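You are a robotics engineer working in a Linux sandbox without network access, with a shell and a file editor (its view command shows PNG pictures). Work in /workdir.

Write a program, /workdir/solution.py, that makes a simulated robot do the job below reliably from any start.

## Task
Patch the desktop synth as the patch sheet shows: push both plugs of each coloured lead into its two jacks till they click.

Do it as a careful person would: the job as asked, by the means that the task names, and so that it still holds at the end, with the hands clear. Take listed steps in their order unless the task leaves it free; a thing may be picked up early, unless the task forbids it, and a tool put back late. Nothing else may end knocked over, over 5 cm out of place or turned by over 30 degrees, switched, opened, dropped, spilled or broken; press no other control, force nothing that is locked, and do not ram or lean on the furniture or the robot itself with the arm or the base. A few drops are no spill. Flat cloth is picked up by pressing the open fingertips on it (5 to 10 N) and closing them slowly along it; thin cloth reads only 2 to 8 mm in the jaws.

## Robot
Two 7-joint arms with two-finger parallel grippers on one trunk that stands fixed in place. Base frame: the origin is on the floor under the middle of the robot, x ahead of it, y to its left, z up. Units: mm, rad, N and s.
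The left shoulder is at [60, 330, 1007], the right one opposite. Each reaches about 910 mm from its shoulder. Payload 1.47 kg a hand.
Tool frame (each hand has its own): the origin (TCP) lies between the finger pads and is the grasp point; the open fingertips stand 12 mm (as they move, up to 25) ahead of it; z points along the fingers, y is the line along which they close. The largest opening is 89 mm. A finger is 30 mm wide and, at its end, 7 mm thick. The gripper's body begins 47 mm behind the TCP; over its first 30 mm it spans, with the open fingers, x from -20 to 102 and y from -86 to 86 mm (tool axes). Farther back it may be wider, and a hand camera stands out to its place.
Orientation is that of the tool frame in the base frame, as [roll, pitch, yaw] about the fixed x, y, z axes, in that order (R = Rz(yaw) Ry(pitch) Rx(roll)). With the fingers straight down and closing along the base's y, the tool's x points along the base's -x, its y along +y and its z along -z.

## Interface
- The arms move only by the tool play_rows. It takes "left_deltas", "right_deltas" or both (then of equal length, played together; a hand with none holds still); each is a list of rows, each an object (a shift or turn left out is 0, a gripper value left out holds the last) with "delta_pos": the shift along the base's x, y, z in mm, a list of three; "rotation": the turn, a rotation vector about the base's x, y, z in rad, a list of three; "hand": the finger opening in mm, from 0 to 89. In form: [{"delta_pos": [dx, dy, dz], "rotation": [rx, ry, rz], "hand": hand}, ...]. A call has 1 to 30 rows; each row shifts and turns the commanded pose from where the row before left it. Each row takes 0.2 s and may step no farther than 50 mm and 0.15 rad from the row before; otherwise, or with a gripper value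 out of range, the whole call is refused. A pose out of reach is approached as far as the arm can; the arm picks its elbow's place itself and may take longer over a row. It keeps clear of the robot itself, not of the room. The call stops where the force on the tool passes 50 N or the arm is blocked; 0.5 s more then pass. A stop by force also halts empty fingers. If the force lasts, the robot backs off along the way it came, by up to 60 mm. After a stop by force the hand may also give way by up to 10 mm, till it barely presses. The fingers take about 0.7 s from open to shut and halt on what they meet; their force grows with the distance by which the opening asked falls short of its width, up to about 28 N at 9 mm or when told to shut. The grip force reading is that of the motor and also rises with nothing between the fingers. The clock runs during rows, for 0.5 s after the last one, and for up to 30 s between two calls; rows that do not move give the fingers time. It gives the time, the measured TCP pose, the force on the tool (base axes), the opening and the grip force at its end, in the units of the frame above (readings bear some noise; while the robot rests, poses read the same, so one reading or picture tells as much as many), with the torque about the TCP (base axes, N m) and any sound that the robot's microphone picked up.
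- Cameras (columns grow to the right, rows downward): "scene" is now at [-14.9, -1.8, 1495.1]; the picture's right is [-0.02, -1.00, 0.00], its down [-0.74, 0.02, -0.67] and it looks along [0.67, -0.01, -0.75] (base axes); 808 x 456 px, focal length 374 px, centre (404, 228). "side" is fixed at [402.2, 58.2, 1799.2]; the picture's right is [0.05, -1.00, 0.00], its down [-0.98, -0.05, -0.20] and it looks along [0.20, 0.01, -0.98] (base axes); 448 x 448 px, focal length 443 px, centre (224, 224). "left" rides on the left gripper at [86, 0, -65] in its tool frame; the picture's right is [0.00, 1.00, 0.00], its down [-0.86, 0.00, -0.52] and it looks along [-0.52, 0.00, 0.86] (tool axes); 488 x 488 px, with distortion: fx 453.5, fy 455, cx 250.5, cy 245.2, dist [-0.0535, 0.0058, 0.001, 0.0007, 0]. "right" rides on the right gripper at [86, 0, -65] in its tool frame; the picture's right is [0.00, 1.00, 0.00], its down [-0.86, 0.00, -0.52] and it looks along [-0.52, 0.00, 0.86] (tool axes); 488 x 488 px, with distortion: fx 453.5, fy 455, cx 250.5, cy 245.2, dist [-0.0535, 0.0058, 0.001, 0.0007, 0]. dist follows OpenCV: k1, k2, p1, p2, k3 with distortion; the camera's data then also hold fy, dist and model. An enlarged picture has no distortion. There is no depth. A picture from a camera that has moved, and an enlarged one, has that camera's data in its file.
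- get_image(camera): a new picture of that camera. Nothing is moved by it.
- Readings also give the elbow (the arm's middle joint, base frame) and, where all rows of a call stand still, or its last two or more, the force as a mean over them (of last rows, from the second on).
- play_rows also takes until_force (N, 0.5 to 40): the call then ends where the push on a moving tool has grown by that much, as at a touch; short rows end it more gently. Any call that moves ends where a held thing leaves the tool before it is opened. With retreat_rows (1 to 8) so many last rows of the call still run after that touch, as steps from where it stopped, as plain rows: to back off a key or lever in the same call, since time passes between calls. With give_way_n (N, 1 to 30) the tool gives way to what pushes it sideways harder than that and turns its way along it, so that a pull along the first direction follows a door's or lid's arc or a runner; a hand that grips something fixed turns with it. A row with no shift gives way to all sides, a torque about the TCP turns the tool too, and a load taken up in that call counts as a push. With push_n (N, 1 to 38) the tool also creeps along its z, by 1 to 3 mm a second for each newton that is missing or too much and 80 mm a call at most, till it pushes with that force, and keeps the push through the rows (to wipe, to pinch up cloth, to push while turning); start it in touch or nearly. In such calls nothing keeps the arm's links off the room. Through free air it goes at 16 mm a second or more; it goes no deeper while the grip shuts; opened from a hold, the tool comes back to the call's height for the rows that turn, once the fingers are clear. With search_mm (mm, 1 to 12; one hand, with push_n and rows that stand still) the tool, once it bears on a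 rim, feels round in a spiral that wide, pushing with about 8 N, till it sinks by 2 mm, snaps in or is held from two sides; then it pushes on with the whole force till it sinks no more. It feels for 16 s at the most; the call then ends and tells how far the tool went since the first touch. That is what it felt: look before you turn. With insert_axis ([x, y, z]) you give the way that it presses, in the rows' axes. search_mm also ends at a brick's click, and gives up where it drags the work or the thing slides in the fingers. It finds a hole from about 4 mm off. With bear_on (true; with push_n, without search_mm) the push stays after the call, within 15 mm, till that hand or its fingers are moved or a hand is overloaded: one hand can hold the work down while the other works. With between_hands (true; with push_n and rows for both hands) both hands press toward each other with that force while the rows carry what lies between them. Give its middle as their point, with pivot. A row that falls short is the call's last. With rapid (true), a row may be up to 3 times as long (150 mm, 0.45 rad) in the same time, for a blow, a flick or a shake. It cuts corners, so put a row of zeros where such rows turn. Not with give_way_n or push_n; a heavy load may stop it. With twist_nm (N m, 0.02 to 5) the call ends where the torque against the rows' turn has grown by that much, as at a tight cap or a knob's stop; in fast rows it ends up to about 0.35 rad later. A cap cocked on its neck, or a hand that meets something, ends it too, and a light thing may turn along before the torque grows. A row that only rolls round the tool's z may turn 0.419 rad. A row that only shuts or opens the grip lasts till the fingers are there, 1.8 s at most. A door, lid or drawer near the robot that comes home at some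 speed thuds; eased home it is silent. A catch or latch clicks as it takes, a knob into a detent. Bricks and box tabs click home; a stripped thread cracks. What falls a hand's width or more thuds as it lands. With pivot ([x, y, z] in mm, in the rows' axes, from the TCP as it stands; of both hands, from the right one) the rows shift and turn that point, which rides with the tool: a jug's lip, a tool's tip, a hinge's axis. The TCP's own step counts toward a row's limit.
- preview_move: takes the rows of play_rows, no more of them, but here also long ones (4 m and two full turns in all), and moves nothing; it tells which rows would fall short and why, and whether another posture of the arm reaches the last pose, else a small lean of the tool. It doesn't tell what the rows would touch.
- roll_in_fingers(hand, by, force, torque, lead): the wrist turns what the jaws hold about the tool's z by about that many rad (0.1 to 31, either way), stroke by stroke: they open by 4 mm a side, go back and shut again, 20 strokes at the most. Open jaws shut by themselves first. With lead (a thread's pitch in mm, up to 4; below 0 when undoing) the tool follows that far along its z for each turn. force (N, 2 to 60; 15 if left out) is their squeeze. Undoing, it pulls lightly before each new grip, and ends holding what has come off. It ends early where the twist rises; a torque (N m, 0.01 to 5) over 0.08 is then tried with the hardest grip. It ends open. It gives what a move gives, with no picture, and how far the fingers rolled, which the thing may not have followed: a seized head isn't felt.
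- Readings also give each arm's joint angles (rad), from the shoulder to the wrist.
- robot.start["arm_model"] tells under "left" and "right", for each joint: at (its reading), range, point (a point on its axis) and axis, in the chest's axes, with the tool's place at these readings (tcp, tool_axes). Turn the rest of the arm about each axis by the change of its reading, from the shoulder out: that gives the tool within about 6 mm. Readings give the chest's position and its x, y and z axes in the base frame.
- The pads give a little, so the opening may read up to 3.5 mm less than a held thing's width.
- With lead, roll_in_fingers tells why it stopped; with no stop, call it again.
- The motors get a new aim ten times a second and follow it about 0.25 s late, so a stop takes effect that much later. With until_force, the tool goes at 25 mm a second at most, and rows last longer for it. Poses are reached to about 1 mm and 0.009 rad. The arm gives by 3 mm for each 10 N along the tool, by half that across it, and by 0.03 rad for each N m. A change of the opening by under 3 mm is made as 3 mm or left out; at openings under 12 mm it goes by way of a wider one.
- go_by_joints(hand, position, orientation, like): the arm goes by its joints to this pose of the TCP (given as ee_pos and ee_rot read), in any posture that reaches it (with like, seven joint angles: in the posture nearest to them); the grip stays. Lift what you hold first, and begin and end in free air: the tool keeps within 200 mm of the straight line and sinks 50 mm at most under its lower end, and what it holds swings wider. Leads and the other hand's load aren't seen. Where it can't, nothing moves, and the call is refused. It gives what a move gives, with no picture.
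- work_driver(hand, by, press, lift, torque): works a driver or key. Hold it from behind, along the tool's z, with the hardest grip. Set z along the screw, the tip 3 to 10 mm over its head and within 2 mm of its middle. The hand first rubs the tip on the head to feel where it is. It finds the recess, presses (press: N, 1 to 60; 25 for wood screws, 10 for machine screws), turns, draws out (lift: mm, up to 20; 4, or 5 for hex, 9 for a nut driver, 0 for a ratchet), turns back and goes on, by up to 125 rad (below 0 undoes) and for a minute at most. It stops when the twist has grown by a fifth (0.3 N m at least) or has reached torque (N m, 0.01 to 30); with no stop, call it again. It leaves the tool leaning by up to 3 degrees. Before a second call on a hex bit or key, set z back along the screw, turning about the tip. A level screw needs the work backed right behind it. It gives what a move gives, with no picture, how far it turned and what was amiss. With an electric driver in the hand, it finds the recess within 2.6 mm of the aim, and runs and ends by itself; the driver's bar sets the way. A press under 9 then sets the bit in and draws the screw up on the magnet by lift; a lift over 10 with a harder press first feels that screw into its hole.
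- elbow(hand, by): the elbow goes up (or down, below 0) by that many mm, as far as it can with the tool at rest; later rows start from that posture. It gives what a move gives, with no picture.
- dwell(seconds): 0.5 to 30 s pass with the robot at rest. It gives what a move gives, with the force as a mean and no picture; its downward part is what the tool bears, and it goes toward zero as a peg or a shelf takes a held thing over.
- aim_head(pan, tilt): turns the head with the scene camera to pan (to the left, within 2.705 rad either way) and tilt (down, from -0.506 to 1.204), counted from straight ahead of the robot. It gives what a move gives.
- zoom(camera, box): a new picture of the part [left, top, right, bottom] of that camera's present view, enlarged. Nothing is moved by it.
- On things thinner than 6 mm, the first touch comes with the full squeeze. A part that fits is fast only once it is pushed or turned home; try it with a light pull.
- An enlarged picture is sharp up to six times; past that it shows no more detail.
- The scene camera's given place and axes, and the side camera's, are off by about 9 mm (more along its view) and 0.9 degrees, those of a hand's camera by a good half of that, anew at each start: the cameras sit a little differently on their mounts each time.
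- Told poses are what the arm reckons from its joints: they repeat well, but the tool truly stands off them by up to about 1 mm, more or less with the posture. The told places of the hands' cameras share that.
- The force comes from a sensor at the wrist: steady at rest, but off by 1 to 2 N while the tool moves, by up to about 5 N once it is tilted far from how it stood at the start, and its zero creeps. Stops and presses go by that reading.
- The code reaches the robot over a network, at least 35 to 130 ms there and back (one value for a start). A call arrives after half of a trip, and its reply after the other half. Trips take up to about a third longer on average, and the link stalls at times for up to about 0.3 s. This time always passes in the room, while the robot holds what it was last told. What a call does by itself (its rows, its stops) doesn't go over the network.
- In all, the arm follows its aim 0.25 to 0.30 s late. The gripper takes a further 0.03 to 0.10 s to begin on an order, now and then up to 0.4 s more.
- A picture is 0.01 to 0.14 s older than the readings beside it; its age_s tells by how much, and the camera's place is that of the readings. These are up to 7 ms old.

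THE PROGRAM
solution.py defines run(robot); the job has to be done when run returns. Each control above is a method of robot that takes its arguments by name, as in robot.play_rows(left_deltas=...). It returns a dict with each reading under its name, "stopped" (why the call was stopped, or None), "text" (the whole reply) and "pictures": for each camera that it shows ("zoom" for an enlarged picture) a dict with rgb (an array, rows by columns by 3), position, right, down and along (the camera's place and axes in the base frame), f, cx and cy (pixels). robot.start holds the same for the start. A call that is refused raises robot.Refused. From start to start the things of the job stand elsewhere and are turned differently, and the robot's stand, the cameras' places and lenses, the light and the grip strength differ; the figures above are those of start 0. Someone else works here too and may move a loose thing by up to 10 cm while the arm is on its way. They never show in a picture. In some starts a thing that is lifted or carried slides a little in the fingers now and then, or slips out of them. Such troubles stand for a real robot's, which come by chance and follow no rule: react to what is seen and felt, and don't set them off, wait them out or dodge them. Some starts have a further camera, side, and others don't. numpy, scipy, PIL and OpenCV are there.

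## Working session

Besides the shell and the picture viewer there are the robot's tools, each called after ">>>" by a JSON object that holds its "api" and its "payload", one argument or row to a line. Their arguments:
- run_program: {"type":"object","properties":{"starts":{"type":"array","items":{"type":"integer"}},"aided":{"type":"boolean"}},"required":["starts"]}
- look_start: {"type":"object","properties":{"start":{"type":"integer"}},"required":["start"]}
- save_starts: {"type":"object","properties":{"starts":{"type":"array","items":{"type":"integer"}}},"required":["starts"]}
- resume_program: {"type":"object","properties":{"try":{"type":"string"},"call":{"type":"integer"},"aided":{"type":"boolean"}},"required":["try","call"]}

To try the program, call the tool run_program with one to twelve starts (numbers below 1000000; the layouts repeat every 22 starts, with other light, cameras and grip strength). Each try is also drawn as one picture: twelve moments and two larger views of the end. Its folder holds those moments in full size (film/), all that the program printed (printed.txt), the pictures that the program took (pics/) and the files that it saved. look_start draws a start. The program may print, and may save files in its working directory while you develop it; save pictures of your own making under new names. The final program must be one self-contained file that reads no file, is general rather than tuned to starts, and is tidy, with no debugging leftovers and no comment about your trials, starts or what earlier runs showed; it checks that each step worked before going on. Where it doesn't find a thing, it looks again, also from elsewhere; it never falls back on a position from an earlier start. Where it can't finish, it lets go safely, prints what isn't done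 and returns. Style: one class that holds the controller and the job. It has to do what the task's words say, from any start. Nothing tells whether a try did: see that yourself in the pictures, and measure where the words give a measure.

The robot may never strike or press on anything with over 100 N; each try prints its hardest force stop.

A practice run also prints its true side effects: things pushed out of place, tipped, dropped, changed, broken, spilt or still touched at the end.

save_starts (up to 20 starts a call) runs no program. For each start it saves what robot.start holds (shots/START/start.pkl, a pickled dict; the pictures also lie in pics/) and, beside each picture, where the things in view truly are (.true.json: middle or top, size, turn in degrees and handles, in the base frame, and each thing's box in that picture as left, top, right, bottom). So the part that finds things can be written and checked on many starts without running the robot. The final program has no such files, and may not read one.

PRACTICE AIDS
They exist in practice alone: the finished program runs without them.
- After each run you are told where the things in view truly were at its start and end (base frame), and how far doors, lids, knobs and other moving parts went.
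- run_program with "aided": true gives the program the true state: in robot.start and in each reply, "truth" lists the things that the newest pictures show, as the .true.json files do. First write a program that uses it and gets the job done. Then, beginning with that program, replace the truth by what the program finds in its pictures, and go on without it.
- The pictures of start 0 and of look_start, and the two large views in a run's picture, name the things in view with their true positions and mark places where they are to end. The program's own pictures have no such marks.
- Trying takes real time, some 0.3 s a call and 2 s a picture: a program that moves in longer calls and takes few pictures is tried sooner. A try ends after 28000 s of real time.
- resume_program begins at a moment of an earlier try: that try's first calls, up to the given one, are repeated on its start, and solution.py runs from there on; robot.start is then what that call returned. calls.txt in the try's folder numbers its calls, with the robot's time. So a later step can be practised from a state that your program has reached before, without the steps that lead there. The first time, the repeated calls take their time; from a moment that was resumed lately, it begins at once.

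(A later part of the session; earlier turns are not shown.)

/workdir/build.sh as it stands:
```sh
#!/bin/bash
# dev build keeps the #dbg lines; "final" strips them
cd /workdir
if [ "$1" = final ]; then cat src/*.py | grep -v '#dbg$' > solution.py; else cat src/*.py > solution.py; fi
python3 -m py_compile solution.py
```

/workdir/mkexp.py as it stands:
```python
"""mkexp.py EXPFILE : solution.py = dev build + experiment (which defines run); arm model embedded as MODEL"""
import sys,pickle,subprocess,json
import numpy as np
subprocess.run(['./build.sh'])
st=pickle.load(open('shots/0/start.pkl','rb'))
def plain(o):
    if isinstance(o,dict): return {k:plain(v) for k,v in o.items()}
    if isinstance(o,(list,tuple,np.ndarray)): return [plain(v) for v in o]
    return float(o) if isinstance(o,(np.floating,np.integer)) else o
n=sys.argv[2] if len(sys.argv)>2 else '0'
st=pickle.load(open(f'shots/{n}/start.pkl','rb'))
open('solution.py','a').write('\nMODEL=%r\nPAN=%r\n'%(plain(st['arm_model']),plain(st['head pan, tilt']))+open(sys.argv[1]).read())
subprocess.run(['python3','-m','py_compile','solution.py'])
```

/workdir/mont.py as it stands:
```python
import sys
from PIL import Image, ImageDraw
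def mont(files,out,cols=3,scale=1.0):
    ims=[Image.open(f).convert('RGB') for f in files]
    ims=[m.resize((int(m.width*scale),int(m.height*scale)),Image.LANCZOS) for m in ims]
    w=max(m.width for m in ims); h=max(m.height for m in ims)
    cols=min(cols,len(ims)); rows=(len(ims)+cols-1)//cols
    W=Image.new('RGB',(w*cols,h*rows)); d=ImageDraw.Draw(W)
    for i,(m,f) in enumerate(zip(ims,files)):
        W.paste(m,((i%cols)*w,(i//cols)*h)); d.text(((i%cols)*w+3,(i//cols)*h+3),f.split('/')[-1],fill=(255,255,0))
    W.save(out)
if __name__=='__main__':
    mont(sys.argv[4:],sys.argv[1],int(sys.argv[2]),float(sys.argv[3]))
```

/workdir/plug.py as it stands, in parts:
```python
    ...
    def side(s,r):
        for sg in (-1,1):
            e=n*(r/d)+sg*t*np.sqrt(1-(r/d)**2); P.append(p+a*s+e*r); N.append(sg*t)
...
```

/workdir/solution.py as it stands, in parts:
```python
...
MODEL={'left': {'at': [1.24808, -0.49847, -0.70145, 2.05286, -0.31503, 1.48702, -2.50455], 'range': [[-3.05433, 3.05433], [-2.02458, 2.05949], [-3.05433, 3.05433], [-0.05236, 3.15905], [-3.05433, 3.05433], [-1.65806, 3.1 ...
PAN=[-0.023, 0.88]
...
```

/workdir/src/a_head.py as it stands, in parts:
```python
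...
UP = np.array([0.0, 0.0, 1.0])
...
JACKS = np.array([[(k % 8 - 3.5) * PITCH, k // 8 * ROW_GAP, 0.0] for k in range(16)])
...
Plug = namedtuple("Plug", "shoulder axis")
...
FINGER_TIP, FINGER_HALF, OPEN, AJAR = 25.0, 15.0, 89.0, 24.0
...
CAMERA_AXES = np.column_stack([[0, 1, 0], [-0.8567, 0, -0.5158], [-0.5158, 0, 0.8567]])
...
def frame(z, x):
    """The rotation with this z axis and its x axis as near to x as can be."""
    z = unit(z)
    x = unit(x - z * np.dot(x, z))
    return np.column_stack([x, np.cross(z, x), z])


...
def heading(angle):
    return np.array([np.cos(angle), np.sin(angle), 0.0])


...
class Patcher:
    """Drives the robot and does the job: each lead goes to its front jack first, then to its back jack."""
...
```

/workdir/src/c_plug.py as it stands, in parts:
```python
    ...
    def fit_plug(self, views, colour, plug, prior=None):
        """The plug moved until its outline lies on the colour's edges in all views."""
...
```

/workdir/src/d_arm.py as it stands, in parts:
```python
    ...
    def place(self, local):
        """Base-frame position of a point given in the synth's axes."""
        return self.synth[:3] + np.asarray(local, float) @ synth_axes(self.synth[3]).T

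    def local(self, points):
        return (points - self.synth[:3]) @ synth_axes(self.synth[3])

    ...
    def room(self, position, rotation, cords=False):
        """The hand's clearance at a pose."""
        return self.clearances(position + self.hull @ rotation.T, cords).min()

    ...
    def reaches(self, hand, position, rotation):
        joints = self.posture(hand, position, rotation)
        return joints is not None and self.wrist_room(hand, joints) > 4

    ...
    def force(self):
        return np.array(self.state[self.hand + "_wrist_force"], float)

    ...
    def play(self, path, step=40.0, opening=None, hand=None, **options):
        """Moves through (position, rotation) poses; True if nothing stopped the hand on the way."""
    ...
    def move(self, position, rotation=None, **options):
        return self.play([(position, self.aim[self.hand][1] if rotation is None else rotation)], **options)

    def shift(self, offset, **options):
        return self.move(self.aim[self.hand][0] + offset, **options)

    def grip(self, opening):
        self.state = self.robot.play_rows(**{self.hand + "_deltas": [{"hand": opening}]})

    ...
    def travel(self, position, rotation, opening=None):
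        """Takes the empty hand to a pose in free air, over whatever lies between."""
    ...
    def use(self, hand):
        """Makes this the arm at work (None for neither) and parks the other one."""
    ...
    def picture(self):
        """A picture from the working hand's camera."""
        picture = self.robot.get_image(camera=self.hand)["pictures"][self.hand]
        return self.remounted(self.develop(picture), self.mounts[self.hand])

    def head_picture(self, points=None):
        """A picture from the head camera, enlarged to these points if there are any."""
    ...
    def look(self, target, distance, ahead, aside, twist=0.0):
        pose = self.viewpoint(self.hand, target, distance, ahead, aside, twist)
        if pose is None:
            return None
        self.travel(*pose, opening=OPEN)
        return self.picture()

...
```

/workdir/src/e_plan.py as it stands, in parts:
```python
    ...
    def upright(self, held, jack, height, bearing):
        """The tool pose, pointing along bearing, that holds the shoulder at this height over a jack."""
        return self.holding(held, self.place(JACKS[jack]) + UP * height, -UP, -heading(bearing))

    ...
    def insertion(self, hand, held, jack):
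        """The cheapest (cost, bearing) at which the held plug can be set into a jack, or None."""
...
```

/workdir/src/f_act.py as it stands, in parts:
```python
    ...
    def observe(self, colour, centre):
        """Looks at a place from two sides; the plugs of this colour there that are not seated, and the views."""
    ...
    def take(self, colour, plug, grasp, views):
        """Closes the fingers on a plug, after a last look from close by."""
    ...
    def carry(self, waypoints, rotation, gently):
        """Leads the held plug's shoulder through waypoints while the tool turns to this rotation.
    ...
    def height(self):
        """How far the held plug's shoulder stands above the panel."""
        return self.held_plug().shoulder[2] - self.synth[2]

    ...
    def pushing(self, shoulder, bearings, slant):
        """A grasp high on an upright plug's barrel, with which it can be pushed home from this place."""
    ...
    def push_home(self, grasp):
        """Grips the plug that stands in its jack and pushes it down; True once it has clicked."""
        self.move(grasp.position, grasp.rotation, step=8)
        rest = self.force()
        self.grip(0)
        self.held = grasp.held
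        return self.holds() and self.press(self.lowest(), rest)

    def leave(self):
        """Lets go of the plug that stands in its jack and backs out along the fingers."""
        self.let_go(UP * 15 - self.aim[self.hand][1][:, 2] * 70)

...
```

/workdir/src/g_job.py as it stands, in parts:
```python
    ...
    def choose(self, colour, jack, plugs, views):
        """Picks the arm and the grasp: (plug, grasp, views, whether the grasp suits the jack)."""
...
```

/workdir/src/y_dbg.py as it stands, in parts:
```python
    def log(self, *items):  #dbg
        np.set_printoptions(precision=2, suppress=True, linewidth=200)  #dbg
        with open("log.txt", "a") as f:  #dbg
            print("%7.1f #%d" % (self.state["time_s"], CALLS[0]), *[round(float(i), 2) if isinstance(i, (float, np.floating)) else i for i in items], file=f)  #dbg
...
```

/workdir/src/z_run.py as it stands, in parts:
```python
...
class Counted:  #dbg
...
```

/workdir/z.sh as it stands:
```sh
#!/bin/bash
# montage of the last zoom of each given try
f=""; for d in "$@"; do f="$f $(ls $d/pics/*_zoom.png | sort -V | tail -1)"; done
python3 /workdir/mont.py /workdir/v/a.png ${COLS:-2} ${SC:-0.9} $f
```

```bash
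cd /workdir && grep -A8 "863.0 #574 press" runs/013_start3/log.txt | sed 's/  */ /g' | cut -c1-150; F=$(ls runs/015_start3/pics/*_right.png | sort -V | tail -6 | head -3); python3 - $F <<'EOF'
import sys
from PIL import Image
W=Image.new('RGB',(1500,500))
for i,f in enumerate(sys.argv[1:]): W.paste(Image.open(f).crop((110,110,370,370)).resize((500,500),Image.BICUBIC),(i*500,0))
W.save('v/a.png')
EOF
```

```text
 863.0 #574 press -1.91 [ 0.3 -0.1 10.7] 13.6 heard: snap
 864.1 #575 . l 2 {} off [-0.1 -0.2 -0.1] F [2.2, 0.5, -0.3] q [ 0.62 0.68 -0.47 1.87 -0.97 -0.17 1.24] []
 867.4 #577 . l 6 {} off [-1.18 -0.78 -0.09] F [0.0, -0.4, -0.7] q [ 0.64 0.39 -0.44 2.08 -1. -0.07 1.18] []
 867.4 #577 ==== pink 6
 869.1 #578 . l 2 {} off [-1.68 -0.28 -0.49] F [-0.1, -0.5, -0.7] q [ 0.45 0.27 -0.2 2.1 -0.83 0.06 0.95] []
 871.6 #579 . l 0 joints off [-0.7 0.36 0.3 ] F [-0.1, -0.2, -0.4] q [-0.55 -0.36 -0.02 2.03 -0.01 1.48 0.01] []
 874.1 #580 . r 0 joints off [ 0.35 0.19 -0.45] F [-3.2, 0.3, -0.2] q [ 0.45 -0.06 0.04 2.29 -0.02 0.02 0.02] []
 876.0 #581 . r 3 {} off [ 0.35 -0.11 0.55] F [-3.0, 0.7, 0.1] q [ 0.45 -0.06 0.04 2.29 -0.02 0.02 0.02] []
 876.0 #582 follow 0.79 0.79 [4, 6, 15] [ 0.11 -0.01 0. -0.08]
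```

View /workdir/v/a.png

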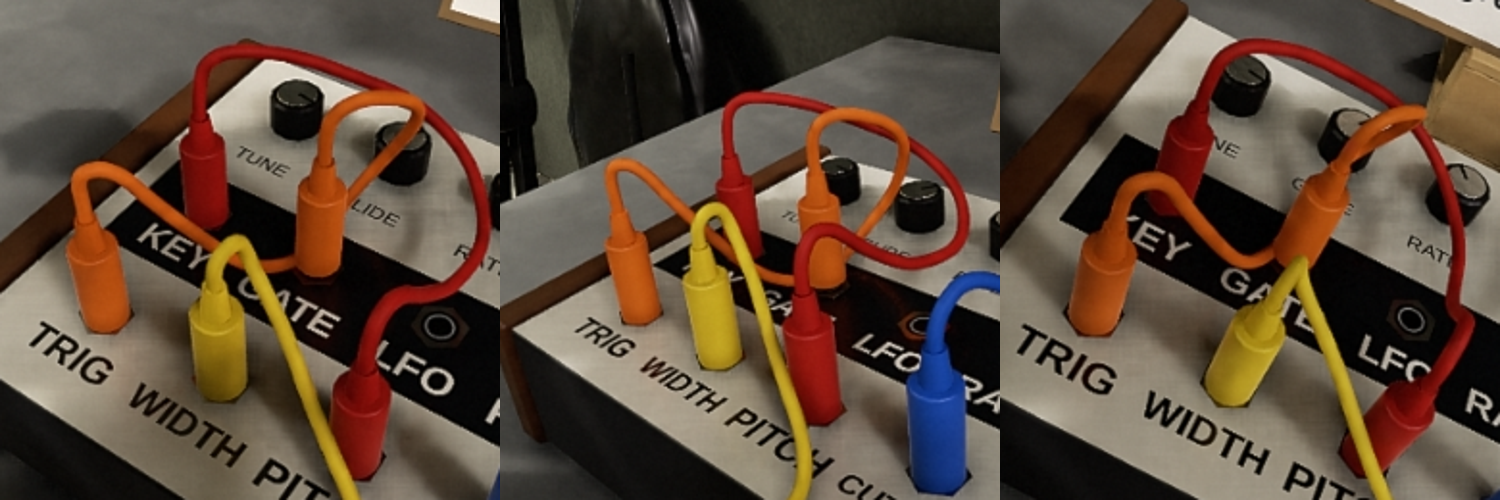

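```bash
cd /workdir && python3 - <<'EOF'
import re,glob
for d in sorted(glob.glob('runs/013_start*')):
    print(d[-7:]); n='';plan=None;line=''
    for l in open(d+'/log.txt'):
        if '====' in l: n=''.join(l.split()[3:5])
        elif ' plan ' in l: plan=l
        elif ' lay at' in l: line+=' [lay]'
        elif ' hover ' in l:
            v=re.sub(r'[\[\]]',' ',plan).split()
            j=int(re.sub('[a-z]','',n))
            if j<8: line+='\n  %s %s tw=%s'%(n,v[3][0],v[-1][0])
            else: line+='  -> %d %s at(%s,%s,%s) side(%s %s %s)'%(j,v[3][0],round(float(v[6])-((j%8)-3.5)*42),v[7][:-3],v[8][:-3],*v[9:12])
    print(line)
EOF
COLS=2 SC=1.0 ./z.sh runs/013_start0 runs/013_start1 runs/013_start14 runs/013_start9
```

```text
_start0

  green5 l tw=F  -> 12 l at(-8,-65,-37) side(-0.71 -0.04 0.7)
  yellow1 r tw=F  -> 10 l at(15,-65,-37) side(-0.68 0.1 0.72)
  purple7 r tw=T  -> 13 r at(79,-62,-36) side(-0.79 -0.12 0.61)
  pink6 r tw=T  -> 15 r at(-16,-63,-36) side(-0.77 -0.14 0.62)
  red2 r tw=F  -> 8 l at(82,-62,-3) side(-0.75 -0.04 0.66)
  blue3 l tw=F  -> 14 l at(-126,-64,-36) side(-0.73 0.06 0.68) [lay]
  orange0 l tw=F  -> 9 l at(-39,-79,-39) side(-0.66 0.09 0.74)
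_start1

  green5 l tw=F  -> 12 r at(-10,-66,-36) side(-0.7 -0.07 0.71)
  purple7 r tw=F  -> 13 r at(82,-60,-36) side(-0.82 -0.33 0.47)
  yellow1 r tw=F  -> 10 l at(15,-65,-38) side(-0.72 0.04 0.7)
  orange0 l tw=F  -> 9 l at(-56,-7,-38) side(-0.59 0.34 0.73)
  red2 r tw=F  -> 8 l at(94,-74,-37) side(-0.66 -0.35 0.66)
  blue3 l tw=F  -> 14 l at(-127,-63,-37) side(-0.74 0.07 0.67)
  pink6 r tw=F  -> 15 r at(-19,-64,-35) side(-0.75 -0.18 0.64)
start14

  purple7 r tw=F  -> 13 r at(25,-80,-38) side(-0.73 -0. 0.69)
  yellow1 r tw=F  -> 10 l at(7,-65,-37) side(-0.71 0.12 0.7)
  green5 l tw=T  -> 12 r at(19,-81,-40) side(-0.67 0.15 0.73)
  red2 r tw=F  -> 8 l at(88,-6,-36) side(-0.82 0.07 0.57)
  pink6 r tw=F  -> 15 r at(-16,-65,-38) side(-0.68 -0.16 0.72) [lay]
  blue3 l tw=F  -> 14 l at(-148,-64,-37) side(-0.74 0. 0.67) [lay]
_start2

  yellow1 r tw=F  -> 10 l at(35,-65,-36) side(-0.73 0.07 0.68)
  green5 l tw=F  -> 12 r at(11,-65,-35) side(-0.71 0.04 0.7)
  purple7 r tw=F  -> 13 r at(6,-93,-40) side(-0.48 0.31 0.82)
  blue3 l tw=F  -> 14 l at(-185,-66,-36) side(-0.73 -0.08 0.68)
  red2 r tw=F  -> 8 l at(95,-73,-36) side(-0.72 -0.24 0.65)
  pink6 r tw=T  -> 15 r at(-18,-66,-34) side(-0.69 0.05 0.72)
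  orange0 l tw=T
_start3

  purple7 r tw=F  -> 13 r at(9,-73,-40) side(-0.71 0.08 0.7)
  green5 l tw=F  -> 12 r at(-2,-66,-35) side(-0.69 -0.14 0.71)
  red2 r tw=F  -> 8 l at(92,-72,-37) side(-0.68 -0.27 0.69)
  blue3 l tw=F  -> 14 l at(-118,-64,-37) side(-0.72 -0.04 0.7)
  yellow1 r tw=F  -> 10 l at(32,-83,-39) side(-0.64 0.2 0.74) [lay]
  orange0 l tw=F  -> 9 l at(-20,-59,-30) side(-0.83 -0.13 0.54) [lay]
  pink6 r tw=F
_start9

  yellow1 l tw=F  -> 10 l at(47,-67,-32) side(-0.68 -0.28 0.68)
  purple7 l tw=F  -> 13 l at(51,-91,-38) side(-0.43 -0.49 0.76) [lay]
  pink6 l tw=F  -> 15 l at(-26,-,-36) side(-0.65 -0.46 0.6) [lay]  -> 15 l at(-30,-68,-37) side(-0.65 -0.34 0.68) [lay] [lay]
  blue3 l tw=F
  blue3 l tw=F [lay]  -> 14 l at(-136,-51,-38) side(-0.48 -0.84 0.26) [lay]
  red2 l tw=F  -> 8 l at(120,-64,-3) side(-0.48 -0.55 0.68)
```

```bash
cd /workdir && cat > hov.py <<'EOF'
"""hov.py front|back DIRS : montage of the hover pictures"""
import sys,re,glob,os
from PIL import Image,ImageDraw
def pics(d):
    calls=[l.split() for l in open(d+'/calls.txt')]
    imgs=[int(c[0]) for c in calls if c[3] in('get_image','zoom')]
    files=sorted([f for f in glob.glob(d+'/pics/*.png') if not os.path.basename(f).startswith('000')],key=lambda f:int(os.path.basename(f).split('_')[0]))
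    return dict(zip(imgs[-len(files):],files))
if __name__=='__main__':
    L=[]
    for d in sys.argv[2:]:
        m=pics(d)
        for l in open(d+'/log.txt'):
            if '====' in l: n=l.split()[3:5]
            elif ' hover ' in l and (sys.argv[1]=='all' or (int(n[1])<8)==(sys.argv[1]=='front')):
                L.append((d.split('start')[-1]+' '+' '.join(n),m[int(l.split()[1][1:])]))
    S=int(os.environ.get('S',215));C=1505//S
    W=Image.new('RGB',(S*C,S*((len(L)+C-1)//C)));D=ImageDraw.Draw(W)
    for i,(t,f) in enumerate(L):
        W.paste(Image.open(f).resize((S,S),Image.LANCZOS),(i%C*S,i//C*S));D.rectangle((i%C*S,i//C*S,i%C*S+80,i//C*S+12),fill=0);D.text((i%C*S+2,i//C*S),t,fill=(255,255,0))
    W.save('v/a.png')
EOF
python3 hov.py front runs/013_start{0,1,2,3,14}
```

```text
Traceback (most recent call last):
  File "/workdir/hov.py", line 16, in <module>
    L.append((d.split('start')[-1]+' '+' '.join(n),m[int(l.split()[1][1:])]))
                                                   ~^^^^^^^^^^^^^^^^^^^^^^^
KeyError: 499
```

View /workdir/v/a.png

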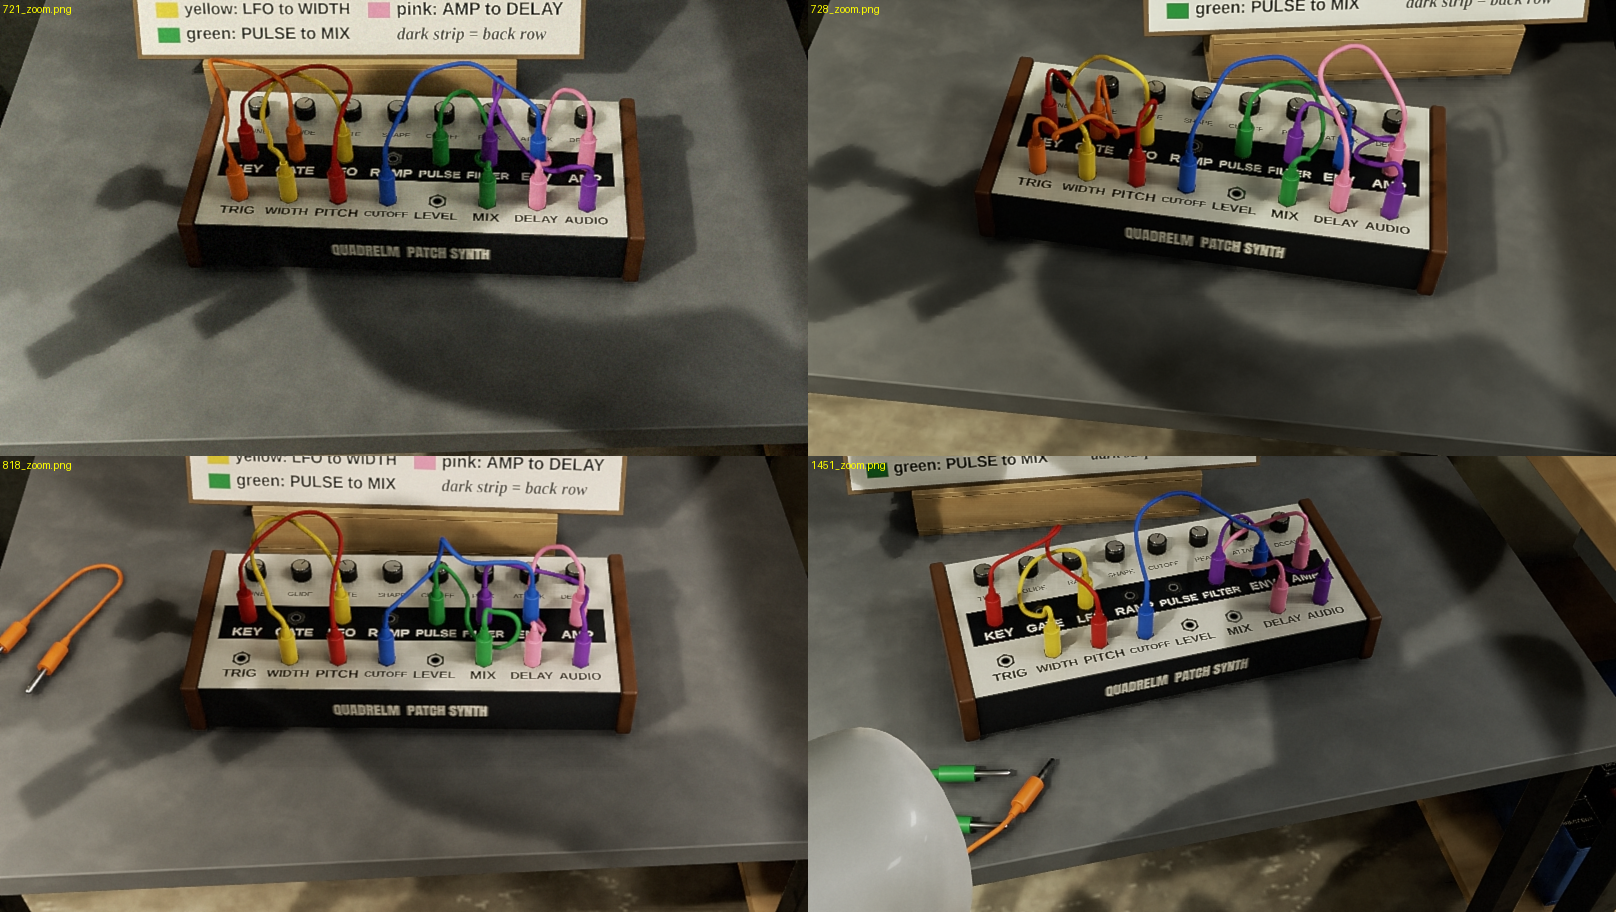

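```bash
cd /workdir && python3 - <<'EOF'
s=open('hov.py').read()
s=s.replace("imgs=[int(c[0]) for c in calls","imgs=[float(c[1]) for c in calls").replace("return dict(zip(imgs[-len(files):],files))","return list(zip(imgs[-len(files):],files))")
s=s.replace("m[int(l.split()[1][1:])]","min(m,key=lambda x:abs(x[0]-float(l.split()[0])))[1]")
open('hov.py','w').write(s)
EOF
python3 hov.py front runs/013_start{0,1,2,3,14}
```

```text
(no output)
```

View /workdir/v/a.png

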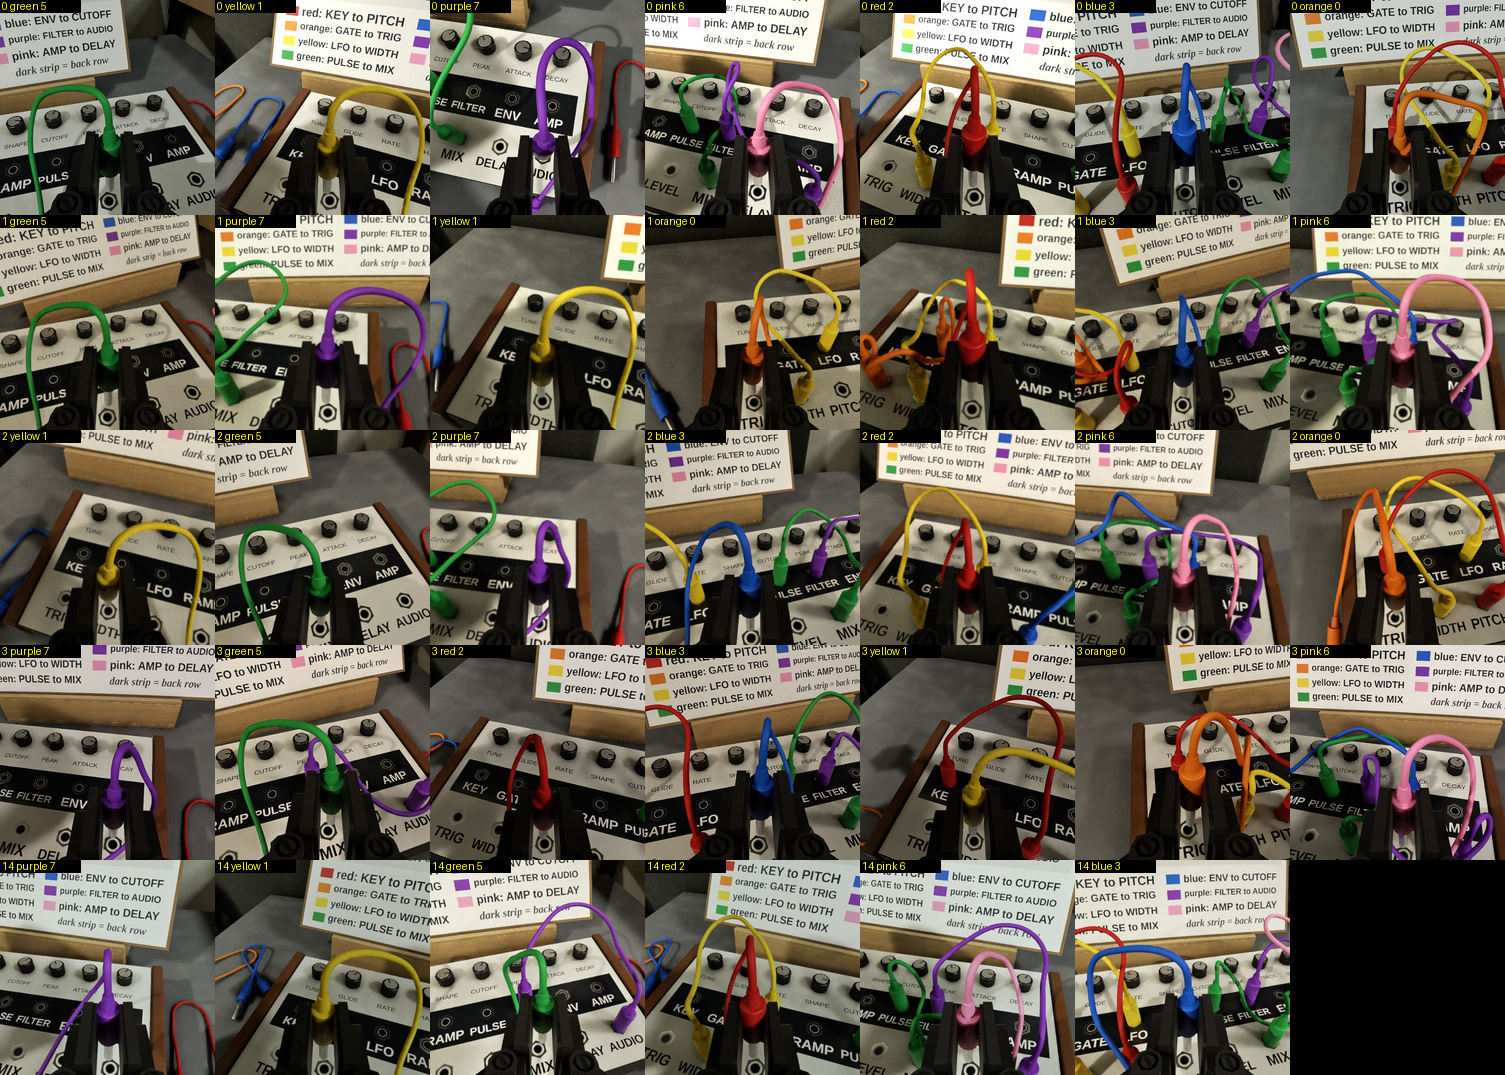

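```bash
cd /workdir && grep -A14 "==== *purple 7" runs/013_start3/log.txt | grep "found\|plan\|====" | sed 's/array//g; s/  */ /g' | cut -c1-200; cat > e3.py <<'EOF'
def run(robot):
    robot = Counted(robot)
    robot.start = dict(robot.start, arm_model=MODEL); robot.start.setdefault("head pan, tilt", PAN)
    p = Patcher(robot); p.hand = "right"; jack = 7
    p.synth = np.array([669.48, 15.17, 788.92, 0.035]); p.synth_by_hand = {"right": p.synth}
    p.mounts["right"] = np.array([-0.78, -3.57, 3.08, -0.002, -0.008, 0])
    p.patch = dict(red=(2,8), orange=(0,9), yellow=(1,10), green=(5,12), blue=(3,14), purple=(7,13), pink=(6,15))
    rot = frame([0.5,-0.85,-0.15], [0.85,0.5,0]) @ CAMERA_AXES.T
    rot = frame(rot[:,2], rot[:,0])
    snap = lambda: (p.head_picture(p.place([(u, v, w) for u in (-150, 250) for v in (-230, 50) for w in (-58, 200)])))
    plugs, views = p.observe("purple", np.array([539., -11, 737]))
    snap()
    plug, grasp, views, direct = p.choose("purple", 7, plugs, views)
    p.take("purple", plug, grasp, views)
    p.shift(UP * 120); snap(); p.shift(UP * 170); robot.dwell(seconds=2); snap(); p.picture()
    bearing = p.insertion("right", p.held, 7)[1]
    rotation = p.upright(p.held, 7, 0, bearing)[1]
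    p.carry([(p.place([60, -150, 230]), 1.0)], rotation, False); robot.dwell(seconds=2); snap(); p.picture()
    p.carry([(p.place([55, -150, 115]), 1.0)], rotation, False); snap(); p.picture()
    p.carry([(p.place([120, -100, 62]), 1.0)], rotation, False); snap(); p.picture()
    p.carry([(p.place([147, 0, 50]), 1.0)], rotation, False); snap(); p.picture()
EOF
python3 mkexp.py e3.py 3
```

```text
 29.2 #23 ==== purple 7
```

>>> {"api": "resume_program", "payload": {
  "try": "013_start3",
  "call": 38
}}

```text
start 3: the program crashed; ended at 86 s after 31 calls; force stops 0; side effects: ws purple lead b is still touched; picture: runs/016_start3/film.png
truly, at the start (base frame, mm): red patch lead middle [716.0, -234.0, 733.0]; red patch plug middle [628.0, -213.0, 737.0], turned -69.0 degrees; red patch plug middle [628.0, -256.0, 737.0], turned -63.0 degrees; orange patch lead middle [750.0, 321.0, 735.0]; orange patch plug middle [679.0, 377.0, 737.0], turned 64.0 degrees; orange patch plug middle [661.0, 337.0, 737.0], turned 83.0 degrees; yellow patch lead middle [577.0, -244.0, 733.0]; yellow patch plug middle [593.0, -153.0, 737.0], turned -162.0 degrees; yellow patch plug middle [550.0, -161.0, 737.0], turned -113.0 degrees; green patch lead middle [517.0, 302.0, 733.0]; green patch plug middle [536.0, 213.0, 737.0], turned 42.0 degrees; green patch plug middle [575.0, 233.0, 737.0], turned -169.0 degrees; blue patch lead middle [738.0, 272.0, 736.0]; blue patch plug middle [650.0, 293.0, 737.0], turned 90.0 degrees; blue patch plug middle [650.0, 249.0, 737.0], turned 91.0 degrees; purple patch lead middle [539.0, -11.0, 733.0]
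truly, at the end (base frame, mm): red patch lead middle [716.0, -234.0, 733.0]; red patch plug middle [628.0, -213.0, 737.0], turned -69.0 degrees; red patch plug middle [628.0, -256.0, 737.0], turned -63.0 degrees; orange patch lead middle [750.0, 321.0, 735.0]; orange patch plug middle [679.0, 377.0, 737.0], turned 64.0 degrees; orange patch plug middle [661.0, 337.0, 737.0], turned 83.0 degrees; yellow patch lead middle [577.0, -244.0, 733.0]; yellow patch plug middle [593.0, -153.0, 737.0], turned -162.0 degrees; yellow patch plug middle [550.0, -161.0, 737.0], turned -113.0 degrees; green patch lead middle [517.0, 302.0, 733.0]; green patch plug middle [536.0, 213.0, 737.0], turned 42.0 degrees; green patch plug middle [575.0, 233.0, 737.0], turned -169.0 degrees; blue patch lead middle [738.0, 272.0, 736.0]; blue patch plug middle [650.0, 293.0, 737.0], turned 90.0 degrees; blue patch plug middle [650.0, 249.0, 737.0], turned 91.0 degrees; purple patch lead middle [558.0, -87.0, 889.0]
Traceback (most recent call last):
  File "solution.py", line 1418, in run
    p.carry([(p.place([120, -100, 62]), 1.0)], rotation, False); snap(); p.picture()
    ~~~~~~~^^^^^^^^^^^^^^^^^^^^^^^^^^^^^^^^^^^^^^^^^^^^^^^^^^^^
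  File "solution.py", line 1042, in carry
    raise Setback("the lead caught on something")
<run_path>.Setback: the lead caught on something
```

```bash
cd /workdir && grep "found\|plan\|NOTE" runs/016_start3/log.txt | sed 's/array//g; s/  */ /g' | cut -c1-330; python3 mont.py v/a.png 3 0.62 $(ls runs/016_start3/pics/*_zoom.png | sort -V | tail -5) $(ls runs/016_start3/pics/*_right.png | sort -V | tail -3)
```

```text
 54.2 #4 found purple [(1.0, ([ -74.4, -121.2, -51.6]), ([ 0.29, 0.96, -0. ])), (1.0, ([-60.2, -79.4, -51.9]), ([ 0.29, 0.96, -0. ])), (0.68, ([ -39.7, -137. , -16.5]), ([-0.27, -0.65, 0.71]))]
 54.2 #6 plan right direct 0.0 [ -74.36 -121.16 -51.56] [0. 0. 1.] [-18.01 -0. 28.68] 72.0 24.0 False
 85.6 #31 NOTE r 6 {} off [-48.1 57.69 48.31] F [-1.9, 0.1, -0.1] q [-0.87 -1.37 1.71 2.36 2.77 0.25 -1.32] ["right hand out of reach, approached as far as the arm can: row 1 (row 1: the arm would meet the robot's body; short by 8.0 mm and 0.0 rad)"]
```

View /workdir/v/a.png

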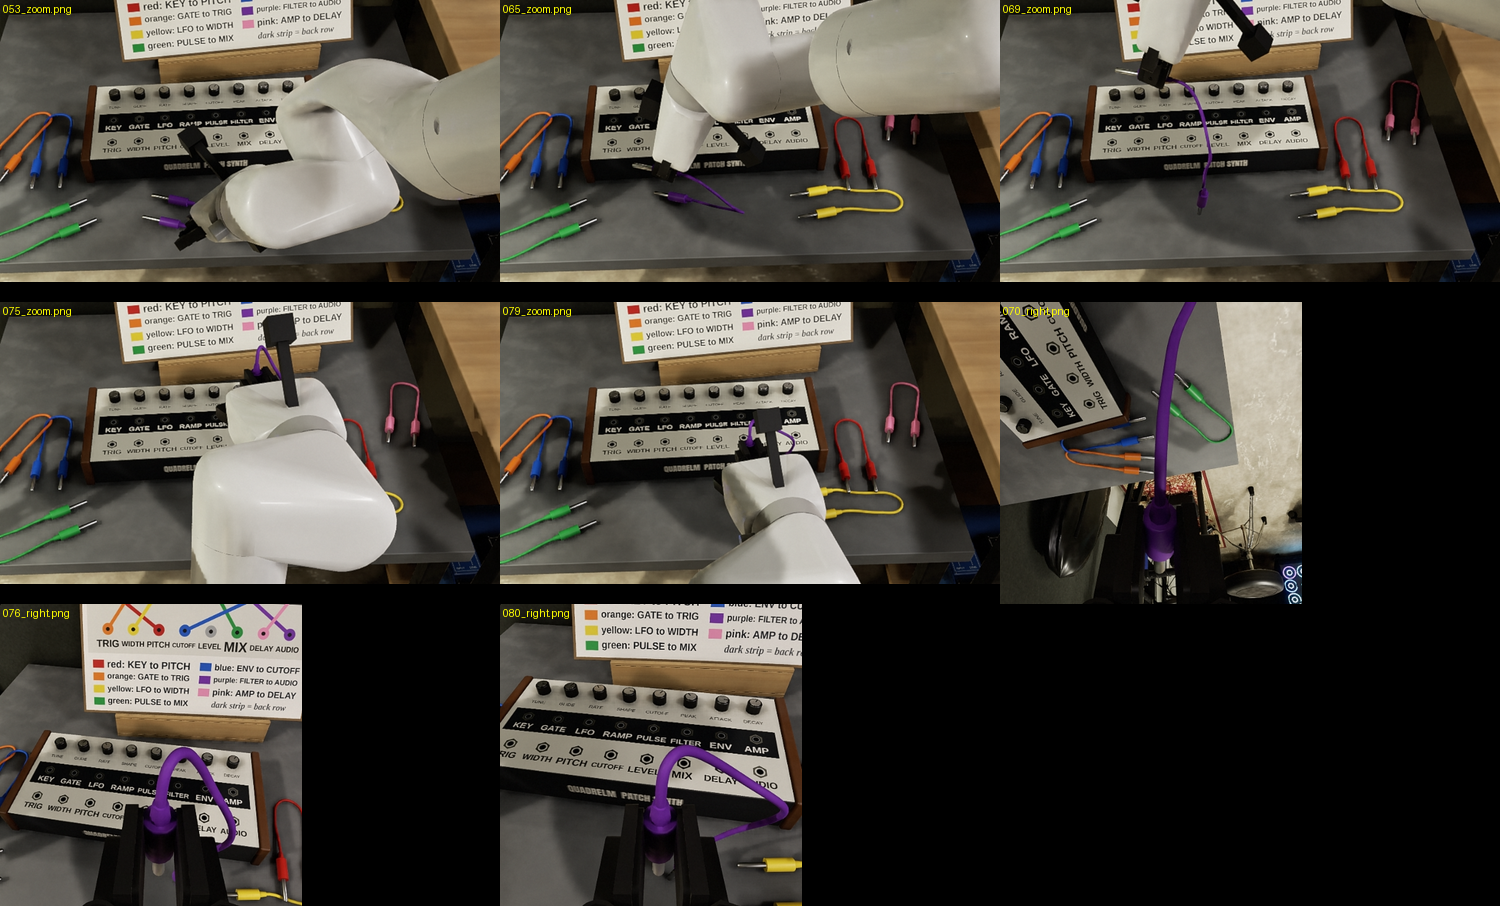

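```bash
cd /workdir && cat > e4.py <<'EOF'
def scrub(p, jack, colour):
    foot = p.place(JACKS[jack]); natural = p.bearing(p.hand, jack)
    plugs, views = p.observe(colour, foot)
    def pose(b, gap, slant=38):
        g = p.grasp(Plug(foot, -UP), -heading(b), slant, gap, 30 * np.cos(np.radians(slant)))
        return g.position, g.rotation
    offs = [o for o in np.radians(np.arange(-50, 51, 10)) if p.room(*pose(natural + o, 2)) > 1 and p.reaches(p.hand, *pose(natural + o, 2))]
    print(colour, np.degrees(offs).round())
    pos, rot = pose(natural, 8)
    p.travel(pos - rot[:, 2] * 60, rot, opening=AJAR)
    p.move(pos, rot, step=8); p.grip(18); rest = p.force()
    p.move(*pose(natural, 0), step=2); print((p.force() - rest).round(1), p.pose(p.hand)[0] - pose(natural, 0)[0])
    p.picture()
    for leg in ([o for o in offs if o > 0], offs[::-1], [o for o in offs if o <= 0.01]):
        p.play([pose(natural + o, 0) for o in leg]); print((p.force() - rest).round(1), p.state["stopped"], p.heard); p.picture()
    grasp = p.pushing(foot + UP * 2, [natural], 60)
    p.move(*pose(natural, 7), step=4)
    p.seated.discard(jack)
    print("click", p.push_home(grasp), p.height()); p.leave()
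    views = [p.look(foot + UP * 15, 200, a, s) for a, s in ((42, 0), (35, 25), (35, -25))]
    s, plug = p.fit_plug([v for v in views if v], colour, Plug(foot, -UP)); print(colour, s, p.local(plug.shoulder) - JACKS[jack])
def run(robot):
    robot = Counted(robot)
    robot.start = dict(robot.start, arm_model=MODEL); robot.start.setdefault("head pan, tilt", PAN)
    p = Patcher(robot); p.hand = "right"; jack = 6
    p.synth = np.array([669.48, 15.17, 788.92, 0.035]); p.synth_by_hand = {"right": p.synth}
    p.mounts["right"] = np.array([-0.78, -3.57, 3.08, -0.002, -0.008, 0])
    p.seated = set(range(16)) - {4, 11, 6, 15, 10}
    scrub(p, 6, "pink")
    p.seated.discard(9)
    p.synth_by_hand["left"] = np.array([668.22, 13.42, 789.33, 0.035]); p.mounts["left"] = np.array([-2.2, 4.36, 2.52, -0.008, -0.002, 0])
    p.use("left")
    scrub(p, 9, "orange")
EOF
python3 mkexp.py e4.py 3
```

```text
(no output)
```

>>> {"api": "resume_program", "payload": {
  "try": "013_start3",
  "call": 668
}}

```text
start 3: the program ran to its end; ended at 1106 s after 83 calls; force stops 0; side effects: none; picture: runs/017_start3/film.png
truly, at the start (base frame, mm): red patch lead middle [716.0, -234.0, 733.0]; red patch plug middle [628.0, -213.0, 737.0], turned -69.0 degrees; red patch plug middle [628.0, -256.0, 737.0], turned -63.0 degrees; orange patch lead middle [750.0, 321.0, 735.0]; orange patch plug middle [679.0, 377.0, 737.0], turned 64.0 degrees; orange patch plug middle [661.0, 337.0, 737.0], turned 83.0 degrees; yellow patch lead middle [577.0, -244.0, 733.0]; yellow patch plug middle [593.0, -153.0, 737.0], turned -162.0 degrees; yellow patch plug middle [550.0, -161.0, 737.0], turned -113.0 degrees; green patch lead middle [517.0, 302.0, 733.0]; green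 patch plug middle [536.0, 213.0, 737.0], turned 42.0 degrees; green patch plug middle [575.0, 233.0, 737.0], turned -169.0 degrees; blue patch lead middle [738.0, 272.0, 736.0]; blue patch plug middle [650.0, 293.0, 737.0], turned 90.0 degrees; blue patch plug middle [650.0, 249.0, 737.0], turned 91.0 degrees; purple patch lead middle [539.0, -11.0, 733.0]
truly, at the end (base frame, mm): red patch lead middle [688.0, 111.0, 829.0]; red patch plug middle [674.0, 166.0, 793.0], turned 160.0 degrees; red patch plug middle [638.0, 75.0, 793.0], turned -157.0 degrees; orange patch lead middle [674.0, 143.0, 819.0]; orange patch plug middle [624.0, 158.0, 793.0], turned 14.0 degrees; orange patch plug middle [680.0, 124.0, 793.0], turned 30.0 degrees; yellow patch lead middle [602.0, 90.0, 804.0]; yellow patch plug middle [631.0, 117.0, 797.0], turned -167.0 degrees; yellow patch plug middle [596.0, 48.0, 741.0], turned 0.0 degrees; green patch lead middle [713.0, -46.0, 829.0]; green patch plug middle [701.0, 0.0, 793.0], turned 166.0 degrees; green patch plug middle [658.0, -50.0, 793.0], turned 169.0 degrees; blue patch lead middle [707.0, -11.0, 838.0]; blue patch plug middle [644.0, 33.0, 793.0], turned 166.0 degrees; blue patch plug middle [714.0, -83.0, 795.0], turned -171.0 degrees; purple patch lead middle [677.0, -96.0, 819.0]
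pink []
[-0.2 -0.3  0.9] [-0.36 -0.71  0.64]
[-0.2 -0.3  0.9] None 
[-0.2 -0.3  0.9] None 
[-0.2 -0.3  0.9] None 
click False -3.7516488206582608
pink 0.9485677083333334 [0.24 0.09 1.89]
orange []
[0.6 0.  0.5] [-0.18  0.3   0.83]
[0.6 0.  0.5] None 
[0.6 0.  0.5] None 
[0.6 0.  0.5] None 
click True 0.4139075822480436
orange 0.05081380208333333 [-9.43 -1.9   1.1 ]
```

```bash
cd /workdir && tail -32 runs/017_start3/log.txt | sed 's/array//g; s/  */ /g; s/ q \[.*\]  *\[\]//' | cut -c1-150; python3 mont.py v/a.png 4 0.75 $(ls runs/017_start3/pics/*_left.png | sort -V | tail -9 | sed -n '1,3p;7p') $(ls runs/017_start3/film/* | tail -4)
```

```text
 1067.3 #51 . l 0 joints off [ 0.21 -0.57 0.35] F [-0.2, -0.6, -0.5]
 1068.8 #52 . l 4 {} off [0.41 0.13 0.05] F [-0.2, -0.7, -0.3]
 1071.0 #53 . l 8 {} off [0.22 0.1 0.23] F [-0.4, -0.4, -0.4]
 1073.6 #55 . l 4 {} off [-0.18 0.3 0.83] F [0.2, -0.5, 0.0]
 1073.6 #59 pushing 50 6
 1075.2 #60 . l 2 {} off [-0.18 0.4 -0.07] F [0.0, -0.6, -0.6]
 1076.3 #61 . l 2 {} off [ 0.37 -1.12 2.41] F [1.3, -2.3, 1.6]
 1078.2 #63 . l 1 {} off [0.86 0.18 5.21] F [-0.1, -1.4, 6.0]
 1078.2 #63 press 4.25 [-1.4 0.9 4.4] 13.9 
 1079.1 #64 . l 1 {} off [ 1.18 -0.09 8.21] F [-2.4, -0.7, 10.1]
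 1079.1 #64 press 4.27 [-3.7 1.6 8.5] 13.9 
 1080.0 #65 . l 1 {} off [ 2.19 -0.67 11.11] F [-2.4, -0.3, 13.3]
 1080.0 #65 press 4.17 [-3.7 2. 11.7] 13.9 
 1080.8 #66 . l 1 {} off [ 3.6 -1.07 13.61] F [-1.6, -1.0, 16.0]
 1080.8 #66 press 3.67 [-2.9 1.3 14.4] 13.9 
 1081.7 #67 . l 1 {} off [ 4.27 -1.46 16.41] F [-2.3, -1.3, 19.5]
 1081.7 #67 press 3.53 [-3.6 1. 17.9] 13.9 
 1082.5 #68 . l 1 {} off [ 5.15 -1.86 19.01] F [-0.4, -1.5, 20.6]
 1082.5 #68 press 3.13 [-1.7 0.8 19. ] 13.9 
 1083.4 #69 NOTE l 1 {} off [ 5.96 -1.9 19.31] F [1.7, -2.3, 21.5] q [ 0.85 0.79 -0.65 2.01 -0.28 -0.42 0.74] ['heard: snap']
 1083.4 #69 press 0.41 [ 0.4 0. 19.9] 13.9 heard: snap
 1084.9 #70 . l 4 {} off [ 0.3 -0.4 0.1] F [1.2, -2.7, 0.7]
 1088.6 #72 . l 6 {} off [-0.18 -0.86 0.05] F [-0.2, -0.4, -0.5]
 1089.7 #73 . l 2 {} off [-0.08 0.24 -0.85] F [-0.2, -0.5, -0.4]
 1091.8 #74 . l 0 joints off [-0.1 -0.61 0.28] F [-0.2, -0.6, -0.8]
 1094.0 #75 . l 4 {} off [-0.1 0.29 0.08] F [-0.3, -0.4, -0.5]
 1096.5 #77 . l 0 joints off [0.15 0.56 0.05] F [-0.3, 0.3, -0.5]
 1097.9 #78 . l 4 {} off [ 0.05 -0.44 -0.75] F [-0.3, 0.4, -0.3]
 1099.2 #80 . l 2 {} off [-0.05 0.26 0.05] F [-0.2, 0.7, -0.3]
 1099.2 #80 via parking 7.31
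 1103.3 #81 . l 0 joints off [-0.4 0.26 -0.2 ] F [-0.1, -0.3, -0.6]
 1106.0 #82 . l 0 joints off [ 0.32 -0.26 -0.27] F [-0.4, -0.8, -0.8]
```

View /workdir/v/a.png

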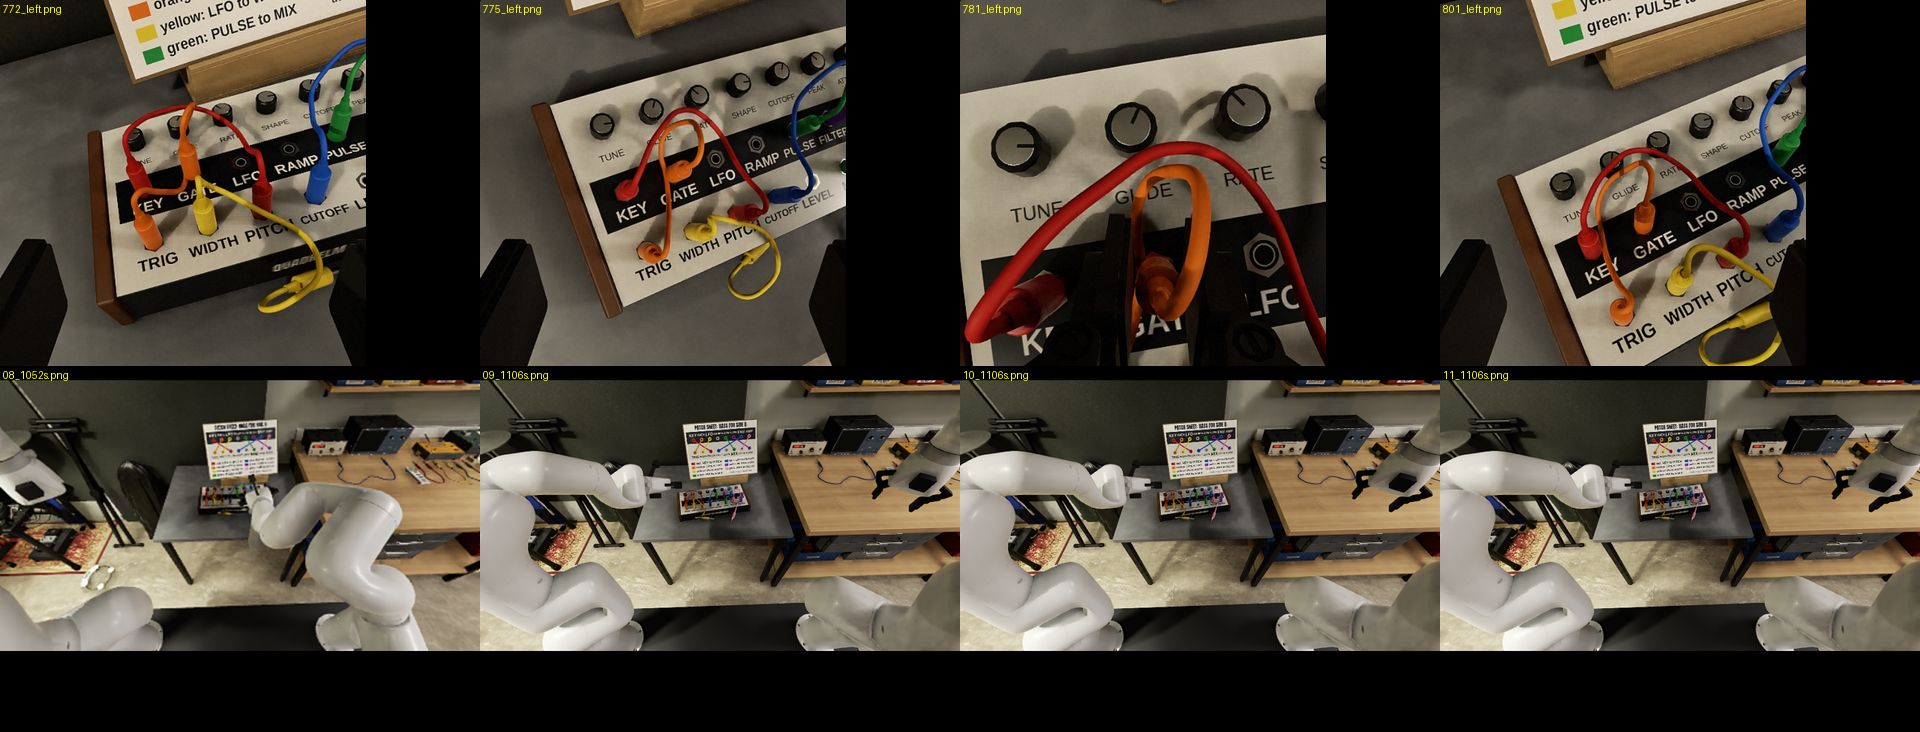

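```bash
cd /workdir && python3 - <<'EOF'
s=open('e4.py').read()
s=s.replace("p.room(*pose(natural + o, 2)) > 1","p.room(*pose(natural + o, 4)) > 1")
s=s.replace("""print("click", p.push_home(grasp), p.height()); p.leave()""","""print("click", p.push_home(grasp), p.height()); p.picture()
    p.grip(AJAR); p.held = None; print("open", p.force() - rest); p.picture()
    d = UP * 15 - p.aim[p.hand][1][:, 2] * 70
    for k in range(5):
        ok = p.shift(d / 5, step=5, until_force=4); print("leave", ok, (p.force() - rest).round(1))
        if not ok: p.picture(); p.head_picture(p.place([(u, v, 0) for u in (-200, 0) for v in (-100, 100)])); return""")
s=s.replace("""    views = [p.look""","""    p.picture(); print("lift", p.shift(UP * 45, step=5, until_force=4)); p.picture()
    views = [p.look""")
open('e4.py','w').write(s)
EOF
python3 mkexp.py e4.py 3
```

```text
(no output)
```

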